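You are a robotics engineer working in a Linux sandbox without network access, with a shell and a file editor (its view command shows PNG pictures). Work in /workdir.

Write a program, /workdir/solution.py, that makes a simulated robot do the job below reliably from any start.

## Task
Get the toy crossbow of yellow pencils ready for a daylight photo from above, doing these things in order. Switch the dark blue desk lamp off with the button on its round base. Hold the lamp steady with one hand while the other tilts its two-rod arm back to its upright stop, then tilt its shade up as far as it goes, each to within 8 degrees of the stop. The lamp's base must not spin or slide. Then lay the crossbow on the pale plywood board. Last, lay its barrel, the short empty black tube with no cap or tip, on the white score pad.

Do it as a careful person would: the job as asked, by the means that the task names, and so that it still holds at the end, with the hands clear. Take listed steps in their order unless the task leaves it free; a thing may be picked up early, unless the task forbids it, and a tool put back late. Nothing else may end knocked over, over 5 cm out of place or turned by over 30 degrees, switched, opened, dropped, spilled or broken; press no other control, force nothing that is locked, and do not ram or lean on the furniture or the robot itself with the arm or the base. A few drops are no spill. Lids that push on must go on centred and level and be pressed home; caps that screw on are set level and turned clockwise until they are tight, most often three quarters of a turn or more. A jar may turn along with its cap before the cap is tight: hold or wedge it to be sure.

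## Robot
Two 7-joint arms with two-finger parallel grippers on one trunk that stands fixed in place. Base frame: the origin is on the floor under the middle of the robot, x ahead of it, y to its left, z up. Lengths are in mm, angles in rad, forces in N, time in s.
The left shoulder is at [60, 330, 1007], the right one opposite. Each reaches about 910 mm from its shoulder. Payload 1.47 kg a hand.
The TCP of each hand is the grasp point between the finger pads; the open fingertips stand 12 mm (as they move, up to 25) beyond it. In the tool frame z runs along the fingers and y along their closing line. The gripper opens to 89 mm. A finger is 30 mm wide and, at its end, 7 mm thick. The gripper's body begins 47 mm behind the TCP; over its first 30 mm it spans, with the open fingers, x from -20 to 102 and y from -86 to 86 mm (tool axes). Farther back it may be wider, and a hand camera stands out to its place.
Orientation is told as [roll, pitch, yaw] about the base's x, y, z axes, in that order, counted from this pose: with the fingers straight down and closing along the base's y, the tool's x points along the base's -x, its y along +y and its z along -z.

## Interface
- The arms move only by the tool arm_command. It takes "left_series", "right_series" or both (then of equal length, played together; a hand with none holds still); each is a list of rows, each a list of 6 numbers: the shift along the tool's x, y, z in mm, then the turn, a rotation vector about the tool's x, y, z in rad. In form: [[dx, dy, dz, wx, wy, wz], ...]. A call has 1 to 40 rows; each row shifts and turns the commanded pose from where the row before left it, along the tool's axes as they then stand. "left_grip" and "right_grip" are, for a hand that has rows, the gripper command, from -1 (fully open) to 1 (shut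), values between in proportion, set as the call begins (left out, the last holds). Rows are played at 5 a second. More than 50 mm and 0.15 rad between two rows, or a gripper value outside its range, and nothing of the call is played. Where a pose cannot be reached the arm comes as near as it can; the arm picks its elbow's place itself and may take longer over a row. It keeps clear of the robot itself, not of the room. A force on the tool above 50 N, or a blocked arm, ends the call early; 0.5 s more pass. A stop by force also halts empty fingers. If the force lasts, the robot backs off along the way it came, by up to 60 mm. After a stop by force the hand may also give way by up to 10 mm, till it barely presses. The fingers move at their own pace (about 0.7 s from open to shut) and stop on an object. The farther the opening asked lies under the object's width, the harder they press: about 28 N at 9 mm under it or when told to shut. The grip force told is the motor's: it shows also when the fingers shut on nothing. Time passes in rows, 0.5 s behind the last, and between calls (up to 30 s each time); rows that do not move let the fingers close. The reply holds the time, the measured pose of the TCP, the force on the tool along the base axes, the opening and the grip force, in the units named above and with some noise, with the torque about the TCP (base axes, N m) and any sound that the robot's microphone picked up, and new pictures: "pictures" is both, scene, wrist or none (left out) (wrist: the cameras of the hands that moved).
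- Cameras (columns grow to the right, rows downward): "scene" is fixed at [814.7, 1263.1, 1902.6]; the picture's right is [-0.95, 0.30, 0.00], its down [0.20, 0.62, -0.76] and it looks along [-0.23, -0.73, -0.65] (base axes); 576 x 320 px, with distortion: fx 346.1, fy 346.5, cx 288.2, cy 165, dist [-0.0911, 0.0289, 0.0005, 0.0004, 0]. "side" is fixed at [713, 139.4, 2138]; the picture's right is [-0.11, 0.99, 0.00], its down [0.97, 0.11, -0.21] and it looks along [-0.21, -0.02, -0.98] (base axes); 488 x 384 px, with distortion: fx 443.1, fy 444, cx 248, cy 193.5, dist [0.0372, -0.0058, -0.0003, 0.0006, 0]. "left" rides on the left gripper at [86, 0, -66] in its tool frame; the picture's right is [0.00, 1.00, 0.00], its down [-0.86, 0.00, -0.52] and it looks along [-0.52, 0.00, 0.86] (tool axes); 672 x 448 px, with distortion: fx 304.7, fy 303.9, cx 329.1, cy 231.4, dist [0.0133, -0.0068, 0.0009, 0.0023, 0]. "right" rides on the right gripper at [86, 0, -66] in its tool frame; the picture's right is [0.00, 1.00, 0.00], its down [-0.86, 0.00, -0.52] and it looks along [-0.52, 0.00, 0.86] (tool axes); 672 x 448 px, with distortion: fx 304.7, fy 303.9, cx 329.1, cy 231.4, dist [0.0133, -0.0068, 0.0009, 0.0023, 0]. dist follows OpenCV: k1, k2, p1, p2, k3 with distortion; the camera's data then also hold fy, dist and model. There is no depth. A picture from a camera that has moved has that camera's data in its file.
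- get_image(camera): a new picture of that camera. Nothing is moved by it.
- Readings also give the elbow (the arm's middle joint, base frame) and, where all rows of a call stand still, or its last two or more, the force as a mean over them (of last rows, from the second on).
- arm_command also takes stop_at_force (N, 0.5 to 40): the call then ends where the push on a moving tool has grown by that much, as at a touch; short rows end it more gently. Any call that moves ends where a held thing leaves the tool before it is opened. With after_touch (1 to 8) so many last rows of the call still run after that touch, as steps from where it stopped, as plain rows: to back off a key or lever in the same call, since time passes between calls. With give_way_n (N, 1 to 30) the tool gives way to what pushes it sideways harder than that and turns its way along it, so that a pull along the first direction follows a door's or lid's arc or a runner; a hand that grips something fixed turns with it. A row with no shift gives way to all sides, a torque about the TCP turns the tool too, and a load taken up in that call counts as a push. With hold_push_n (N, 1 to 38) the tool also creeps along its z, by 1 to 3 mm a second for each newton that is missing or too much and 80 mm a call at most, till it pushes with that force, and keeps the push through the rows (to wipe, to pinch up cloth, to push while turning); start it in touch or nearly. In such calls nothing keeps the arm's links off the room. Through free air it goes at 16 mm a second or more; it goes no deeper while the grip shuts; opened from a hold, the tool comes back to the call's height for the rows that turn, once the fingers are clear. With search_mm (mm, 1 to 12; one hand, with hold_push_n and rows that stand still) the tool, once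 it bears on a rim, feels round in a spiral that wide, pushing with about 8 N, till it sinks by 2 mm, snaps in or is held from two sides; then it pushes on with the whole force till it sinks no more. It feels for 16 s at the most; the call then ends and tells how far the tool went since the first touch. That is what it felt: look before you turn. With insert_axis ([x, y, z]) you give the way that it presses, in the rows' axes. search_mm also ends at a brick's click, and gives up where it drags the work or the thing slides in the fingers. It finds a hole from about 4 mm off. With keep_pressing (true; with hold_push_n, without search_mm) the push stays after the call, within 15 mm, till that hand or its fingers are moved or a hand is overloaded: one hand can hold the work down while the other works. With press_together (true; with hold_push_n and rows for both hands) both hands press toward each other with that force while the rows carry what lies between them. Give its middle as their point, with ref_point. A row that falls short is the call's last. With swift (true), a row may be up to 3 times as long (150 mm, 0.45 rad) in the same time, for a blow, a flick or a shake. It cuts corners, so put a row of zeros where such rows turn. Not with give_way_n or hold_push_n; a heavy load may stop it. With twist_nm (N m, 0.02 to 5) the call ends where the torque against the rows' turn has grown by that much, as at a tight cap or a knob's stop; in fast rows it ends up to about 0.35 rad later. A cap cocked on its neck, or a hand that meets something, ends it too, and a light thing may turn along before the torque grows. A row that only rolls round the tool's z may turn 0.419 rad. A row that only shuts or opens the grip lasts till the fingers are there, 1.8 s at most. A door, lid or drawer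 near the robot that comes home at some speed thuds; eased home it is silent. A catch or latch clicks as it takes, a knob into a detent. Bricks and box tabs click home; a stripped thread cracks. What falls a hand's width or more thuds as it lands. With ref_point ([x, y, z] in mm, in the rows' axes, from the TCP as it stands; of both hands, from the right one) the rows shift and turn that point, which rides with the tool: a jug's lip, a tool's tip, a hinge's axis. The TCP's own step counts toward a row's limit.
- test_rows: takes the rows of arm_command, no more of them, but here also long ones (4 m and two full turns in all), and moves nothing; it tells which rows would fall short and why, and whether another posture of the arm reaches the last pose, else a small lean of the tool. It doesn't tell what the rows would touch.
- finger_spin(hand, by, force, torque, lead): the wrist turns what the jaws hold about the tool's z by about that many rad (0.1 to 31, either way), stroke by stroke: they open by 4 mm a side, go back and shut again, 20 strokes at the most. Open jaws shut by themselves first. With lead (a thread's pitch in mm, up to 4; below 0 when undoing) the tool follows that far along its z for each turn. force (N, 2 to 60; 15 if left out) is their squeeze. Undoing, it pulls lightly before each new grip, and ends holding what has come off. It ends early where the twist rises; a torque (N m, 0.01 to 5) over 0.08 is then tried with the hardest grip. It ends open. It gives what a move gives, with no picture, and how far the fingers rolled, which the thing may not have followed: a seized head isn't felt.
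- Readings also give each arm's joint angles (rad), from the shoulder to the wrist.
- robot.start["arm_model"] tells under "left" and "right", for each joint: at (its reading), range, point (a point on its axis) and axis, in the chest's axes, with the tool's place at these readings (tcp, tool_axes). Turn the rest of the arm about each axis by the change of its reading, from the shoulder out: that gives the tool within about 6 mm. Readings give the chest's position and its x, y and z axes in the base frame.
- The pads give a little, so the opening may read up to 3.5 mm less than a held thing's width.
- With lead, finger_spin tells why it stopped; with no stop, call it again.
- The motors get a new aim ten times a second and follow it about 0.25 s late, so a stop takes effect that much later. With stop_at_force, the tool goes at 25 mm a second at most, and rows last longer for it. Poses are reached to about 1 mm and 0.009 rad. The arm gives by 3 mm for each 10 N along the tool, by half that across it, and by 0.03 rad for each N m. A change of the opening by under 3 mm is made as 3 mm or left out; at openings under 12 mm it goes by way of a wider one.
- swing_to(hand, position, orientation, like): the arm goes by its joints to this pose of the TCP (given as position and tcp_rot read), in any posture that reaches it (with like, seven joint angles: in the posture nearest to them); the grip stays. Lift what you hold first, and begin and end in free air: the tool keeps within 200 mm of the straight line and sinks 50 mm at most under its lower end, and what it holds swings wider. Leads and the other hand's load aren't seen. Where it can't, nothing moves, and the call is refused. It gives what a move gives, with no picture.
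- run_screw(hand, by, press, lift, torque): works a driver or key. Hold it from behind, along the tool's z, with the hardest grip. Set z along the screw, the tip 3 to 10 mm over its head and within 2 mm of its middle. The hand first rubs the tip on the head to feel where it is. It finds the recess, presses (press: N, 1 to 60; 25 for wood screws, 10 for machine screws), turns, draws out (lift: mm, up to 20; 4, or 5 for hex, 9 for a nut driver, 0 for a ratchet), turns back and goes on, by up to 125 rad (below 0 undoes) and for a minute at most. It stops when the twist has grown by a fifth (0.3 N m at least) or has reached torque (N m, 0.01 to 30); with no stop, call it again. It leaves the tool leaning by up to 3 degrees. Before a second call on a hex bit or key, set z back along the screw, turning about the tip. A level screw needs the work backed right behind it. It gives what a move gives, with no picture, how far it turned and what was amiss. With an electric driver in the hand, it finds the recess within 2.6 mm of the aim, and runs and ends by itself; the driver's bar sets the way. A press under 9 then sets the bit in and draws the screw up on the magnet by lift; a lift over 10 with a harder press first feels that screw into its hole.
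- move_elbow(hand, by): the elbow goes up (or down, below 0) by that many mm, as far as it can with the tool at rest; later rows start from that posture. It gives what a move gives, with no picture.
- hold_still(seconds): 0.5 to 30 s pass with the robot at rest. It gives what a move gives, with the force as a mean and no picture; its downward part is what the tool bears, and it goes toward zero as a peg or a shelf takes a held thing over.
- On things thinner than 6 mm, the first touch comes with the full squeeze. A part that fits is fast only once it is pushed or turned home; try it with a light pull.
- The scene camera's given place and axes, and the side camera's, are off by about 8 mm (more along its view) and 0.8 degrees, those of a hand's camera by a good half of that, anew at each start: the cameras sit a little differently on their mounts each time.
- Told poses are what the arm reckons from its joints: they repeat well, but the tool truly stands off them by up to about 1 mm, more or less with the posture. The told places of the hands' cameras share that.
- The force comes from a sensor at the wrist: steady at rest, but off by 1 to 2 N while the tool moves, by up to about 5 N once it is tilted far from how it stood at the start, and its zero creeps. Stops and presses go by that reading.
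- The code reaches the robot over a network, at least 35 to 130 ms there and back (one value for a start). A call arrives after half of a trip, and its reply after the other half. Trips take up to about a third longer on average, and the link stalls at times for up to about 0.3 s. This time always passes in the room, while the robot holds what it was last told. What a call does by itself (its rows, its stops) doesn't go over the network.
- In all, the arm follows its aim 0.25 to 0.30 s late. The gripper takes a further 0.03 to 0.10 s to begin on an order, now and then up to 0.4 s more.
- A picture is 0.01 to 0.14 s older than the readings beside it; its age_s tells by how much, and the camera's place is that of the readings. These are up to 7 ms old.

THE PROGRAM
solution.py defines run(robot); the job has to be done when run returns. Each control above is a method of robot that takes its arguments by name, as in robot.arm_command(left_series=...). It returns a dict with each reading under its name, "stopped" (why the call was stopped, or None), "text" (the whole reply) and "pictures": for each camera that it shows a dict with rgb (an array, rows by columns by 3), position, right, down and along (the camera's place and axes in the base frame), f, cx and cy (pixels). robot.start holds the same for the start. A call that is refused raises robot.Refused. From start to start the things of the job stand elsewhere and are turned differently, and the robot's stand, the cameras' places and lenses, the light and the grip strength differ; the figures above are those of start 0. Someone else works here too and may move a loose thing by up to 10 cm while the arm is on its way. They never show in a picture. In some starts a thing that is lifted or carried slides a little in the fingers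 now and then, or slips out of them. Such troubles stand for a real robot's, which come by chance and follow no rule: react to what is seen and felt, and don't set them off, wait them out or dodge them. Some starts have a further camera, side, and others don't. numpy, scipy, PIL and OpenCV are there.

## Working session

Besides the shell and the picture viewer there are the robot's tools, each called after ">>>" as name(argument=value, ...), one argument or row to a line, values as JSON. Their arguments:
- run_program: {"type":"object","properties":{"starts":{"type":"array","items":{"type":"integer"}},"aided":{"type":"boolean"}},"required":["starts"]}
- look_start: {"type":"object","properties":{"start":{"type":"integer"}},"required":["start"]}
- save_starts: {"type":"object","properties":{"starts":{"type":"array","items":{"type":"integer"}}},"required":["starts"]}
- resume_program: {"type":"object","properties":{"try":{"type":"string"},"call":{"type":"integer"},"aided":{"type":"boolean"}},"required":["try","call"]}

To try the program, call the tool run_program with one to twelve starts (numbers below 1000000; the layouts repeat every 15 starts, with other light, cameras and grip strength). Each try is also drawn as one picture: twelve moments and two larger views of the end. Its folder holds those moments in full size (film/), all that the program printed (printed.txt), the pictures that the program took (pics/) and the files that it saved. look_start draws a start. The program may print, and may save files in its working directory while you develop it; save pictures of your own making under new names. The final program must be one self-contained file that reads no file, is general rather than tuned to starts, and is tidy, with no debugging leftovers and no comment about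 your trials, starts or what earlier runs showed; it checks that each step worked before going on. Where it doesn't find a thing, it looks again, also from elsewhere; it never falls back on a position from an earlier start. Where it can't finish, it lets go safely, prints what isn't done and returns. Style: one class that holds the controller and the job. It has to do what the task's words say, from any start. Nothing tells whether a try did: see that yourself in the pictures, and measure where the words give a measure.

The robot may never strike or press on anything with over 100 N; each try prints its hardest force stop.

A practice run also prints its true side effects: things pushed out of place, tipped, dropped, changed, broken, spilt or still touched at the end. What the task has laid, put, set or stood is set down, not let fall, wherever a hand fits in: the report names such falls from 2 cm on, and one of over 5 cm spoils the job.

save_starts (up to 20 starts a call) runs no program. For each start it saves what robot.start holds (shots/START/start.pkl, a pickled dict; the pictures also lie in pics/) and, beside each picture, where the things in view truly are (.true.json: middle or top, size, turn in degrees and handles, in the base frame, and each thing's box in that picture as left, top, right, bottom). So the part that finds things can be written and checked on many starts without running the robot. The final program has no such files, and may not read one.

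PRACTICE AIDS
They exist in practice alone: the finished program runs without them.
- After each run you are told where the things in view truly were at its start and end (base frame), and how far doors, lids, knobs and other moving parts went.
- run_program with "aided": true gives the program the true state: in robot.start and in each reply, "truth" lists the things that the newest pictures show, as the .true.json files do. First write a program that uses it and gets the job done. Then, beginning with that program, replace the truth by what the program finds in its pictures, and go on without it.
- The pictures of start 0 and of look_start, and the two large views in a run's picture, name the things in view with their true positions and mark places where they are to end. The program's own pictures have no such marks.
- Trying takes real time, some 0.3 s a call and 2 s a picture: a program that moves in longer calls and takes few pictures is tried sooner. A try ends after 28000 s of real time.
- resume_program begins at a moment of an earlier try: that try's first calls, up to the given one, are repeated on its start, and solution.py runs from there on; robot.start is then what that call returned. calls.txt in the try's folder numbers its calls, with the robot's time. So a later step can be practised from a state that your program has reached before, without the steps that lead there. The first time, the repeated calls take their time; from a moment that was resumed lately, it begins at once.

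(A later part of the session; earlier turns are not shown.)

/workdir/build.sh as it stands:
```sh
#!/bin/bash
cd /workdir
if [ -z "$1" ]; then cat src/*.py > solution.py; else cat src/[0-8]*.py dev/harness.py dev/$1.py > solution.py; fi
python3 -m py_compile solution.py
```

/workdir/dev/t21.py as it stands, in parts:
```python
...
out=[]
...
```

>>> run_program(
  starts=[828741,462606,613830,764308,855220,243899,827606,783199],
  aided=true,
)

```text
start 828741: the program ran to its end; ended at 360 s after 174 calls; force stops 0; side effects: none; picture: runs/033_start828741/film.png
truly, at the start (base frame, mm): lamp button middle [660.0, 60.0, 779.0], slid to -0.0 (shut 0.0, open 3.0); desk lamp middle [650.0, 130.0, 863.0], turned -90.0 degrees; lamp arm middle [644.0, 130.0, 1061.0], turned to 15.3 degrees (shut -25.0, open 35.0); lamp head middle [461.0, 131.0, 1161.0], turned to 0.0 degrees (shut -50.0, open 25.0); pencil crossbow middle [628.0, 447.0, 760.0], turned -90.0 degrees; plywood board middle [342.0, 439.0, 756.0], turned -92.0 degrees; pen barrel middle [425.0, -304.0, 754.0], turned -150.0 degrees; score pad middle [333.0, 67.0, 753.0], turned 141.0 degrees
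truly, at the end (base frame, mm): lamp button middle [660.0, 60.0, 779.0], slid to -0.0 (shut 0.0, open 3.0); desk lamp middle [650.0, 130.0, 863.0], turned -90.0 degrees; lamp arm middle [725.0, 130.0, 1080.0], turned to -25.0 degrees (shut -25.0, open 35.0); lamp head middle [727.0, 131.0, 1323.0], turned to -50.0 degrees (shut -50.0, open 25.0); pencil crossbow middle [339.0, 423.0, 772.0], turned -90.0 degrees; plywood board middle [342.0, 439.0, 756.0], turned -92.0 degrees; pen barrel middle [334.0, 68.0, 760.0], turned 141.0 degrees; score pad middle [333.0, 67.0, 753.0], turned 141.0 degrees
truly, parts that move: lamp button slides from 0 (shut) to 3 (open) mm: -0 at the start, -0 to 0.8 on the way, -0 at the end; lamp arm turns from -25 (shut) to 35 (open) degrees: 15.3 at the start, -25 to 15.8 on the way, -25 at the end; lamp head turns from -50 (shut) to 25 (open) degrees: 0 at the start, -50 to 0.4 on the way, -50 at the end; clothes peg trigger turns from 0 (shut) to 19 (open) degrees: -0 at the start, -0 to -0 on the way, -0 at the end; spring balance hook slides from 0 (shut) to 62 (open) mm: 0 at the start, 0 to 0 on the way, 0 at the end
    swi l t=360 p=[128.9, 638.2, 1180.2] F=[-0.1, 0.2, -0.3] w=88.8    dq=0.05
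Done: the lamp is off and tilted back, and the crossbow and its barrel are laid out.

start 462606: the program ran to its end; ended at 369 s after 184 calls; force stops 0; side effects: none; picture: runs/033_start462606/film.png
truly, at the start (base frame, mm): lamp button middle [660.0, 60.0, 779.0], slid to -0.0 (shut 0.0, open 3.0); desk lamp middle [650.0, 130.0, 863.0], turned -90.0 degrees; lamp arm middle [644.0, 130.0, 1061.0], turned to 15.3 degrees (shut -25.0, open 35.0); lamp head middle [461.0, 131.0, 1161.0], turned to 0.0 degrees (shut -50.0, open 25.0); pencil crossbow middle [628.0, 447.0, 760.0], turned -90.0 degrees; plywood board middle [342.0, 439.0, 756.0], turned -92.0 degrees; pen barrel middle [425.0, -304.0, 754.0], turned -150.0 degrees; score pad middle [333.0, 67.0, 753.0], turned 141.0 degrees
truly, at the end (base frame, mm): lamp button middle [660.0, 60.0, 779.0], slid to -0.0 (shut 0.0, open 3.0); desk lamp middle [650.0, 130.0, 863.0], turned -90.0 degrees; lamp arm middle [725.0, 130.0, 1080.0], turned to -25.0 degrees (shut -25.0, open 35.0); lamp head middle [727.0, 131.0, 1323.0], turned to -50.0 degrees (shut -50.0, open 25.0); pencil crossbow middle [340.0, 423.0, 772.0], turned -91.0 degrees; plywood board middle [342.0, 439.0, 756.0], turned -92.0 degrees; pen barrel middle [337.0, 65.0, 760.0], turned 140.0 degrees; score pad middle [333.0, 67.0, 753.0], turned 141.0 degrees
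truly, parts that move: lamp button slides from 0 (shut) to 3 (open) mm: -0 at the start, -0 to 1.3 on the way, -0 at the end; lamp arm turns from -25 (shut) to 35 (open) degrees: 15.3 at the start, -25 to 15.8 on the way, -25 at the end; lamp head turns from -50 (shut) to 25 (open) degrees: 0 at the start, -50 to 0.4 on the way, -50 at the end; clothes peg trigger turns from 0 (shut) to 19 (open) degrees: -0 at the start, -0 to -0 on the way, -0 at the end; spring balance hook slides from 0 (shut) to 62 (open) mm: 0 at the start, 0 to 0 on the way, 0 at the end; kitchen scale tare button slides from 0 (shut) to 2 (open) mm: -0 at the start, -0 to -0 on the way, -0 at the end
    swi l t=369 p=[128.5, 638.1, 1181.0] F=[-0.4, -0.1, 0.6] w=88.3    dq=0.02
Done: the lamp is off and tilted back, and the crossbow and its barrel are laid out.

start 613830: the program ran to its end; ended at 356 s after 176 calls; force stops 0; side effects: none; picture: runs/033_start613830/film.png
truly, at the start (base frame, mm): lamp button middle [660.0, 160.0, 779.0], slid to -0.0 (shut 0.0, open 3.0); desk lamp middle [650.0, 230.0, 863.0], turned -90.0 degrees; lamp arm middle [644.0, 230.0, 1061.0], turned to 15.3 degrees (shut -25.0, open 35.0); lamp head middle [461.0, 231.0, 1160.0], turned to 0.0 degrees (shut -50.0, open 25.0); pencil crossbow middle [628.0, 547.0, 760.0], turned -90.0 degrees; plywood board middle [302.0, 378.0, 756.0], turned -119.0 degrees; pen barrel middle [331.0, -5.0, 754.0], turned 180.0 degrees; score pad middle [338.0, 144.0, 753.0], turned -167.0 degrees
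truly, at the end (base frame, mm): lamp button middle [660.0, 160.0, 779.0], slid to -0.0 (shut 0.0, open 3.0); desk lamp middle [650.0, 230.0, 863.0], turned -90.0 degrees; lamp arm middle [725.0, 230.0, 1080.0], turned to -25.0 degrees (shut -25.0, open 35.0); lamp head middle [727.0, 231.0, 1323.0], turned to -50.0 degrees (shut -50.0, open 25.0); pencil crossbow middle [293.0, 365.0, 772.0], turned -118.0 degrees; plywood board middle [302.0, 378.0, 756.0], turned -119.0 degrees; pen barrel middle [342.0, 144.0, 760.0], turned -168.0 degrees; score pad middle [338.0, 144.0, 753.0], turned -167.0 degrees
truly, parts that move: lamp button slides from 0 (shut) to 3 (open) mm: -0 at the start, -0 to 0.9 on the way, -0 at the end; lamp arm turns from -25 (shut) to 35 (open) degrees: 15.3 at the start, -25 to 15.8 on the way, -25 at the end; lamp head turns from -50 (shut) to 25 (open) degrees: 0 at the start, -50 to 0.9 on the way, -50 at the end; clothes peg trigger turns from 0 (shut) to 19 (open) degrees: -0 at the start, -0 to -0 on the way, -0 at the end; spring balance hook slides from 0 (shut) to 62 (open) mm: 0 at the start, 0 to 0 on the way, 0 at the end; kitchen scale tare button slides from 0 (shut) to 2 (open) mm: -0 at the start, -0 to -0 on the way, -0 at the end
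    swi l t=356 p=[129.7, 638.2, 1180.6] F=[-0.3, 0.4, 0.7] w=88.5    dq=0.06
Done: the lamp is off and tilted back, and the crossbow and its barrel are laid out.

start 764308: the program ran to its end; ended at 335 s after 165 calls; force stops 0; side effects: none; picture: runs/033_start764308/film.png
truly, at the start (base frame, mm): lamp button middle [660.0, 60.0, 779.0], slid to -0.0 (shut 0.0, open 3.0); desk lamp middle [650.0, 130.0, 863.0], turned -90.0 degrees; lamp arm middle [644.0, 130.0, 1061.0], turned to 15.3 degrees (shut -25.0, open 35.0); lamp head middle [461.0, 131.0, 1161.0], turned to 0.0 degrees (shut -50.0, open 25.0); pencil crossbow middle [628.0, 447.0, 760.0], turned -90.0 degrees; plywood board middle [336.0, 393.0, 756.0], turned -58.0 degrees; pen barrel middle [286.0, -72.0, 754.0], turned -59.0 degrees; score pad middle [397.0, 132.0, 753.0], turned 29.0 degrees
truly, at the end (base frame, mm): lamp button middle [660.0, 60.0, 779.0], slid to -0.0 (shut 0.0, open 3.0); desk lamp middle [650.0, 130.0, 863.0], turned -90.0 degrees; lamp arm middle [725.0, 130.0, 1080.0], turned to -25.0 degrees (shut -25.0, open 35.0); lamp head middle [727.0, 131.0, 1323.0], turned to -50.0 degrees (shut -50.0, open 25.0); pencil crossbow middle [339.0, 379.0, 772.0], turned -57.0 degrees; plywood board middle [336.0, 393.0, 756.0], turned -58.0 degrees; pen barrel middle [396.0, 131.0, 760.0], turned 30.0 degrees; score pad middle [397.0, 131.0, 753.0], turned 29.0 degrees
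truly, parts that move: lamp button slides from 0 (shut) to 3 (open) mm: -0 at the start, -0 to 1.1 on the way, -0 at the end; lamp arm turns from -25 (shut) to 35 (open) degrees: 15.3 at the start, -25 to 15.8 on the way, -25 at the end; lamp head turns from -50 (shut) to 25 (open) degrees: 0 at the start, -50 to 0.7 on the way, -50 at the end; clothes peg trigger turns from 0 (shut) to 19 (open) degrees: -0 at the start, -0 to -0 on the way, -0 at the end; spring balance hook slides from 0 (shut) to 62 (open) mm: 0 at the start, 0 to 0 on the way, 0 at the end
    swi l t=335 p=[128.9, 638.8, 1180.9] F=[0.0, -0.3, 0.5] w=88.7    dq=0.04
Done: the lamp is off and tilted back, and the crossbow and its barrel are laid out.

start 855220: the program ran to its end; ended at 346 s after 165 calls; force stops 0; side effects: none; picture: runs/033_start855220/film.png
truly, at the start (base frame, mm): lamp button middle [710.0, 110.0, 779.0], slid to -0.0 (shut 0.0, open 3.0); desk lamp middle [700.0, 180.0, 863.0], turned -90.0 degrees; lamp arm middle [694.0, 180.0, 1061.0], turned to 15.3 degrees (shut -25.0, open 35.0); lamp head middle [511.0, 181.0, 1161.0], turned to 0.0 degrees (shut -50.0, open 25.0); pencil crossbow middle [678.0, 497.0, 760.0], turned -90.0 degrees; plywood board middle [383.0, 516.0, 756.0], turned -124.0 degrees; pen barrel middle [279.0, -241.0, 754.0], turned -95.0 degrees; score pad middle [349.0, 180.0, 753.0], turned 60.0 degrees
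truly, at the end (base frame, mm): lamp button middle [710.0, 110.0, 779.0], slid to -0.0 (shut 0.0, open 3.0); desk lamp middle [700.0, 180.0, 863.0], turned -90.0 degrees; lamp arm middle [775.0, 180.0, 1080.0], turned to -25.0 degrees (shut -25.0, open 35.0); lamp head middle [777.0, 181.0, 1323.0], turned to -50.0 degrees (shut -50.0, open 25.0); pencil crossbow middle [372.0, 504.0, 772.0], turned -122.0 degrees; plywood board middle [383.0, 516.0, 756.0], turned -124.0 degrees; pen barrel middle [349.0, 181.0, 760.0], turned -120.0 degrees; score pad middle [349.0, 180.0, 753.0], turned 60.0 degrees
truly, parts that move: lamp button slides from 0 (shut) to 3 (open) mm: -0 at the start, -0 to 2.2 on the way, -0 at the end; lamp arm turns from -25 (shut) to 35 (open) degrees: 15.3 at the start, -25 to 15.8 on the way, -25 at the end; lamp head turns from -50 (shut) to 25 (open) degrees: 0 at the start, -50 to 0.6 on the way, -50 at the end; clothes peg trigger turns from 0 (shut) to 19 (open) degrees: -0 at the start, -0 to -0 on the way, -0 at the end; spring balance hook slides from 0 (shut) to 62 (open) mm: 0 at the start, 0 to 0 on the way, 0 at the end
    swi l t=346 p=[128.1, 638.6, 1180.9] F=[-0.2, -0.3, 0.2] w=88.5    dq=0.03
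Done: the lamp is off and tilted back, and the crossbow and its barrel are laid out.

start 243899: the program ran to its end; ended at 351 s after 170 calls; force stops 0; side effects: none; picture: runs/033_start243899/film.png
truly, at the start (base frame, mm): lamp button middle [660.0, 160.0, 779.0], slid to -0.0 (shut 0.0, open 3.0); desk lamp middle [650.0, 230.0, 863.0], turned -90.0 degrees; lamp arm middle [644.0, 230.0, 1061.0], turned to 15.3 degrees (shut -25.0, open 35.0); lamp head middle [461.0, 231.0, 1161.0], turned to 0.0 degrees (shut -50.0, open 25.0); pencil crossbow middle [628.0, 547.0, 760.0], turned -90.0 degrees; plywood board middle [390.0, 531.0, 756.0], turned 114.0 degrees; pen barrel middle [429.0, -160.0, 754.0], turned 102.0 degrees; score pad middle [386.0, 235.0, 753.0], turned 179.0 degrees
truly, at the end (base frame, mm): lamp button middle [660.0, 160.0, 779.0], slid to -0.0 (shut 0.0, open 3.0); desk lamp middle [650.0, 230.0, 863.0], turned -90.0 degrees; lamp arm middle [725.0, 230.0, 1080.0], turned to -25.0 degrees (shut -25.0, open 35.0); lamp head middle [727.0, 231.0, 1323.0], turned to -50.0 degrees (shut -50.0, open 25.0); pencil crossbow middle [396.0, 515.0, 772.0], turned -65.0 degrees; plywood board middle [390.0, 531.0, 756.0], turned 114.0 degrees; pen barrel middle [383.0, 237.0, 760.0], turned 178.0 degrees; score pad middle [386.0, 235.0, 753.0], turned 179.0 degrees
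truly, parts that move: lamp button slides from 0 (shut) to 3 (open) mm: -0 at the start, -0 to 1.9 on the way, -0 at the end; lamp arm turns from -25 (shut) to 35 (open) degrees: 15.3 at the start, -25 to 15.8 on the way, -25 at the end; lamp head turns from -50 (shut) to 25 (open) degrees: 0 at the start, -50 to 0.7 on the way, -50 at the end; clothes peg trigger turns from 0 (shut) to 19 (open) degrees: -0 at the start, -0 to -0 on the way, -0 at the end; spring balance hook slides from 0 (shut) to 62 (open) mm: 0 at the start, 0 to 0 on the way, 0 at the end; kitchen scale tare button slides from 0 (shut) to 2 (open) mm: -0 at the start, -0 to -0 on the way, -0 at the end
    swi l t=351 p=[129.1, 638.9, 1180.3] F=[-0.1, -0.2, 0.1] w=88.8    dq=0.01
Done: the lamp is off and tilted back, and the crossbow and its barrel are laid out.

start 827606: the program ran to its end; ended at 344 s after 167 calls; force stops 0; side effects: none; picture: runs/033_start827606/film.png
truly, at the start (base frame, mm): lamp button middle [660.0, 160.0, 779.0], slid to -0.0 (shut 0.0, open 3.0); desk lamp middle [650.0, 230.0, 863.0], turned -90.0 degrees; lamp arm middle [644.0, 230.0, 1061.0], turned to 15.3 degrees (shut -25.0, open 35.0); lamp head middle [461.0, 231.0, 1161.0], turned to 0.0 degrees (shut -50.0, open 25.0); pencil crossbow middle [628.0, 547.0, 760.0], turned -90.0 degrees; plywood board middle [380.0, 551.0, 756.0], turned -111.0 degrees; pen barrel middle [348.0, -59.0, 754.0], turned 53.0 degrees; score pad middle [295.0, 165.0, 753.0], turned 123.0 degrees
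truly, at the end (base frame, mm): lamp button middle [660.0, 160.0, 779.0], slid to -0.0 (shut 0.0, open 3.0); desk lamp middle [650.0, 230.0, 863.0], turned -90.0 degrees; lamp arm middle [725.0, 230.0, 1080.0], turned to -25.0 degrees (shut -25.0, open 35.0); lamp head middle [727.0, 231.0, 1323.0], turned to -50.0 degrees (shut -50.0, open 25.0); pencil crossbow middle [372.0, 538.0, 772.0], turned -110.0 degrees; plywood board middle [380.0, 551.0, 756.0], turned -111.0 degrees; pen barrel middle [294.0, 164.0, 760.0], turned 123.0 degrees; score pad middle [295.0, 165.0, 753.0], turned 123.0 degrees
truly, parts that move: lamp button slides from 0 (shut) to 3 (open) mm: -0 at the start, -0 to 0.6 on the way, -0 at the end; lamp arm turns from -25 (shut) to 35 (open) degrees: 15.3 at the start, -25 to 15.8 on the way, -25 at the end; lamp head turns from -50 (shut) to 25 (open) degrees: 0 at the start, -50 to 0.6 on the way, -50 at the end; clothes peg trigger turns from 0 (shut) to 19 (open) degrees: -0 at the start, -0 to -0 on the way, -0 at the end; spring balance hook slides from 0 (shut) to 62 (open) mm: 0 at the start, 0 to 0 on the way, 0 at the end; kitchen scale tare button slides from 0 (shut) to 2 (open) mm: -0 at the start, -0 to -0 on the way, -0 at the end
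    swi l t=344 p=[128.6, 638.9, 1180.9] F=[0.3, -0.4, 0.2] w=88.8    dq=0.05
Done: the lamp is off and tilted back, and the crossbow and its barrel are laid out.

start 783199: the program ran to its end; ended at 346 s after 181 calls; force stops 0; side effects: none; picture: runs/033_start783199/film.png
truly, at the start (base frame, mm): lamp button middle [710.0, 210.0, 779.0], slid to -0.0 (shut 0.0, open 3.0); desk lamp middle [700.0, 280.0, 863.0], turned -90.0 degrees; lamp arm middle [694.0, 280.0, 1061.0], turned to 15.3 degrees (shut -25.0, open 35.0); lamp head middle [511.0, 281.0, 1161.0], turned to 0.0 degrees (shut -50.0, open 25.0); pencil crossbow middle [678.0, 597.0, 760.0], turned -90.0 degrees; plywood board middle [353.0, 601.0, 756.0], turned -46.0 degrees; pen barrel middle [414.0, -43.0, 754.0], turned 120.0 degrees; score pad middle [351.0, 210.0, 753.0], turned -43.0 degrees
truly, at the end (base frame, mm): lamp button middle [710.0, 210.0, 779.0], slid to -0.0 (shut 0.0, open 3.0); desk lamp middle [700.0, 280.0, 863.0], turned -90.0 degrees; lamp arm middle [775.0, 280.0, 1080.0], turned to -25.0 degrees (shut -25.0, open 35.0); lamp head middle [777.0, 281.0, 1323.0], turned to -50.0 degrees (shut -50.0, open 25.0); pencil crossbow middle [363.0, 588.0, 772.0], turned -44.0 degrees; plywood board middle [353.0, 601.0, 756.0], turned -46.0 degrees; pen barrel middle [349.0, 210.0, 760.0], turned 138.0 degrees; score pad middle [351.0, 210.0, 753.0], turned -43.0 degrees
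truly, parts that move: lamp button slides from 0 (shut) to 3 (open) mm: -0 at the start, -0 to 2.3 on the way, -0 at the end; lamp arm turns from -25 (shut) to 35 (open) degrees: 15.3 at the start, -25 to 15.8 on the way, -25 at the end; lamp head turns from -50 (shut) to 25 (open) degrees: 0 at the start, -50 to 0.8 on the way, -50 at the end; clothes peg trigger turns from 0 (shut) to 19 (open) degrees: -0 at the start, -0 to -0 on the way, -0 at the end; spring balance hook slides from 0 (shut) to 62 (open) mm: 0 at the start, 0 to 0 on the way, 0 at the end; kitchen scale tare button slides from 0 (shut) to 2 (open) mm: -0 at the start, -0 to -0 on the way, -0 at the end
    swi l t=346 p=[130.2, 638.6, 1180.3] F=[0.4, 0.2, 0.1] w=88.3    dq=0.05
Done: the lamp is off and tilted back, and the crossbow and its barrel are laid out.
```

```bash
cd /workdir && ./build.sh && python3 - <<'E'
import glob,re,numpy as np
for f in sorted(glob.glob('runs/033_*/log.txt')):
    t=open(f).read(); dq=[float(x) for x in re.findall(r'dq=([\d.]+)',t)]
    print(f[5:-8],'swings',len(dq),'max dq',sorted(dq)[-3:],re.findall(r'plan_move \(\'(\w+)\'.*?\'lean\': (\d+), \'roll\': (-?\d+)',t),'False:',re.findall(r'\] (\w+)[^\n]*-> False',t),'left tool' if 'left the tool' in t else '',re.findall(r'route \w+ None',t))
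E
```

```text
033_start243899 swings 60 max dq [0.07, 0.08, 0.13] [('left', '0', '0'), ('right', '0', '0')] False: ['lay', 'lay']  []
033_start462606 swings 66 max dq [0.06, 0.06, 0.09] [('left', '0', '0'), ('right', '0', '0')] False: ['lay', 'lay']  []
033_start613830 swings 65 max dq [0.09, 0.11, 0.13] [('left', '0', '0'), ('right', '0', '0')] False: ['lay', 'lay']  []
033_start764308 swings 53 max dq [0.08, 0.1, 0.13] [('left', '0', '0'), ('left', '0', '0')] False: ['lay', 'lay']  []
033_start783199 swings 58 max dq [0.2, 0.23, 2.13] [('left', '0', '0'), ('left', '0', '0')] False: ['lay', 'lay']  []
033_start827606 swings 56 max dq [0.1, 0.11, 0.15] [('left', '0', '0'), ('left', '0', '0')] False: ['lay', 'lay']  []
033_start828741 swings 61 max dq [0.09, 0.1, 0.35] [('left', '0', '0'), ('right', '0', '0')] False: ['lay', 'lay']  []
033_start855220 swings 54 max dq [0.1, 0.11, 0.12] [('left', '0', '0'), ('left', '0', '0')] False: ['lay', 'lay']  []
```

```bash
cd /workdir && grep -n -B7 -A7 "dq=2.13" runs/033_start783199/log.txt | cut -c1-190; grep -n -B3 -A3 "dq=0.35" runs/033_start828741/log.txt | cut -c1-190
```

```text
1-[0] find_lamp [0, 1, 2, 3] 699.0 284.1 yaw 180.7 lean 32.6 bend 62.6 match 0.47 | err -1.0 4.1 yaw 0.7 lean -0.8 bend 1.0
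2-[0]   choose look_from left ('#52 cost 1.40', array([-0.75,  0.42, -0.39,  1.47,  1.39,  2.13, -2.01])) 0.1s
3-[0]   route left 3 0.2s
4-    swi l t=7 p=[21.2, 333.5, 1470.5] F=[0.6, 0.3, 0.2] w=89.0    dq=0.02
5:    swi l t=12 p=[-167.4, 396.7, 1445.3] F=[1.1, -0.1, -0.1] w=89.0    dq=2.13
6-[12]   route left 4 0.9s
7-    swi l t=15 p=[-19.7, 334.0, 1365.0] F=[0.4, 0.0, 0.2] w=89.0    dq=0.04
8-    swi l t=16 p=[0.9, 374.1, 1333.3] F=[0.1, 0.1, 0.1] w=89.0    dq=0.07
9-    swi l t=17 p=[0.3, 383.3, 1326.2] F=[0.1, 0.1, -0.1] w=89.0    dq=0.03
10-[17]   choose look_from left ('#3 cost -0.65', array([-0.81, -0.27,  0.1 ,  2.06,  0.44,  1.34, -1.6 ])) 0.0s
11-[17]   route left 2 0.0s
12-    swi l t=20 p=[300.5, 388.0, 1259.3] F=[0.1, 0.1, -0.1] w=89.0    dq=0.05
243-[341] sight locate v29 score pad (330.9,67.3,750) yaw 140.2 match 0.98 seen 0.97 | err -2.1 0.3 yaw -0.8
244-[341] lay -> True
245-[341]   choose look_from left ('#4 cost -0.77', array([-0.26, -0.03,  0.  ,  2.18, -0.1 ,  1.39,  2.93])) 0.1s
246:    swi l t=344 p=[393.2, 439.2, 925.4] F=[-0.3, 0.3, 0.0] w=88.8    dq=0.35
247-    arm l t=346 p=[393.1, 439.3, 925.4] F=[-0.2, 0.4, 0.1] w=88.8    
248-[346] sight locate v30 crossbow (338.8,438.8,762) yaw 89.1 match 0.84 seen 1.00 | err -0.2 -2.2 yaw -0.9
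249-[346]   choose look_from left ('#3 cost -0.72', array([-0.18, -0.22,  0.14,  2.39, -0.27,  1.26,  2.44])) 0.1s
```

```bash
cd /workdir && ./build.sh && cp solution.py final_v2.py && md5sum solution.py && awk 'length>120' solution.py | wc -l && grep -nE "open\(|pickle|truth|Dev|FAULT|imwrite|np\.save" solution.py; python3 - <<'E'
import ast,re,glob,random
s=open('solution.py').read(); t=ast.parse(s)
names=[n.name for n in ast.walk(t) if isinstance(n,ast.FunctionDef)]+[x.id for n in t.body if isinstance(n,ast.Assign) for tg in n.targets for x in ast.walk(tg) if isinstance(x,ast.Name)]
print('unused:',[n for n in names if len(re.findall(r'\b'+n+r'\b',s))<2])
used={int(d.split('start')[1]) for d in glob.glob('runs/*start*')}
r=random.Random(2029); out=[]
for L in list(range(15))+[6,r.randrange(15),r.randrange(15)]:
    out.append(next(x for x in (r.randrange(1000,66000)*15+L for _ in range(99)) if x not in used and x not in out))
r.shuffle(out); print(out[:12],out[12:])
E
sed -n 50,72p solution.py; sed -n '/def swing(/,/def glide/p' solution.py
```

```text
b14439b9c7110e7af88968028d96224c  solution.py
0
unused: ['__init__']
[536305, 850176, 188402, 762699, 698600, 536756, 149711, 923146, 724506, 490635, 184204, 746628] [526433, 416857, 328138, 887512, 929624, 298272]
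# Radius and height of the rings that shape the base, the button from its top and the shade from its face.
BASE_RINGS = np.array([(136.5, 0), (138, BASE_RIM), (90, BASE_TOP)])
BUTTON_RINGS = np.array([(14, -7), (14, -4), (10, 0)])
SHADE_RINGS = np.array([(47, 0), (47, 9), (30, 33)])
HOLD_FORCE = 25.0

# Loose things, in their own axes from the spot that is gripped or laid on. The outline runs anticlockwise and is
# seen at the given height; width is that of the bar or plate; boxes (from, to, half width, top) enclose the thing;
# rise is how high above its underside the fingertips take it, and rolls are the sideways tilts (degrees) at which
# they still can; feet must come to lie on a plate. A sighting counts from least_match and least_seen on.
CROSSBOW = SimpleNamespace(
    name="crossbow", width=15, height=8, rise=2.5, boxes=[(-122, 86, 10, 22), (58, 76, 89, 10)],
    rolls=(0, -8, 8, -16, 16), feet=[(-50, 0), (64, -20), (64, 20)], least_match=0.48, least_seen=0.6,
    outline=[(-40, -7.5), (59.5, -7.5), (59.5, -87.5), (74.5, -87.5), (74.5, 0), (74.5, 87.5), (59.5, 87.5),
             (59.5, 7.5), (-40, 7.5)])
BARREL = SimpleNamespace(
    name="barrel", width=9, height=4, rise=1.2, boxes=[(-51, 51, 5, 9)],
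    rolls=(0, -8, 8), feet=[(-54, 0), (54, 0)], least_match=0.55, least_seen=0.95,
    outline=[(-50, -4.5), (0, -4.5), (50, -4.5), (50, 4.5), (0, 4.5), (-50, 4.5), (-50, -4.5)])
BOARD = SimpleNamespace(
    name="board", width=110, height=12, boxes=[(-75, 75, 55, 12)], least_match=0.55, least_seen=0.5,
    outline=[(-75, -55), (75, -55), (75, 55), (-75, 55), (-75, -55)])
PAD = SimpleNamespace(
    def swing(self, hand, goal):
        """Goes through free air to a posture, leg by leg; where a leg ends off the route, it plans a new one."""
        route = self.route(hand, goal)
        for _ in range(60):
            asked = self.swing_leg(hand, route[0]) if route else None
            if asked is None:
                break
            if np.allclose(asked, route[0]):
                route.pop(0)
            if not route:
                return True
            if np.abs(asked - self.joints(hand)).max() > 0.25:
                route = self.route(hand, goal)
        return False

    def swing_leg(self, hand, posture):
        """Swings as far toward a posture as one move may, and returns the posture asked for, or None."""
        start = self.joints(hand)
        stops = [start + (posture - start) * share for share in (0.7, 0.5, 0.35, 0.2, 0.1)]
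        for stop in [posture] + sorted(stops, key=self.ambiguous):
            q = np.linspace(start, stop, 13)
            tcp, tool, _ = self.forward(hand, q)
            bulge = np.linalg.norm(tcp - np.linspace(tcp[0], tcp[-1], len(q)), axis=1).max()
            if bulge > 110 or tcp[:, 2].min() < min(tcp[0, 2], tcp[-1, 2]) - 25:
                continue
            turned = Rotation.from_matrix(tool[-1] @ FINGERS_DOWN.T).as_euler("xyz")
            try:
                short = self.call(hand, "swing_to", hand=hand, position=tcp[-1].tolist(),
                                  orientation=turned.tolist(), like=stop.tolist())
            except self.robot.Refused:
                continue
            return None if short else stop
        return None

    def glide(self, hand, poses, step=30.0, opening=None, rest=0, **options):
```

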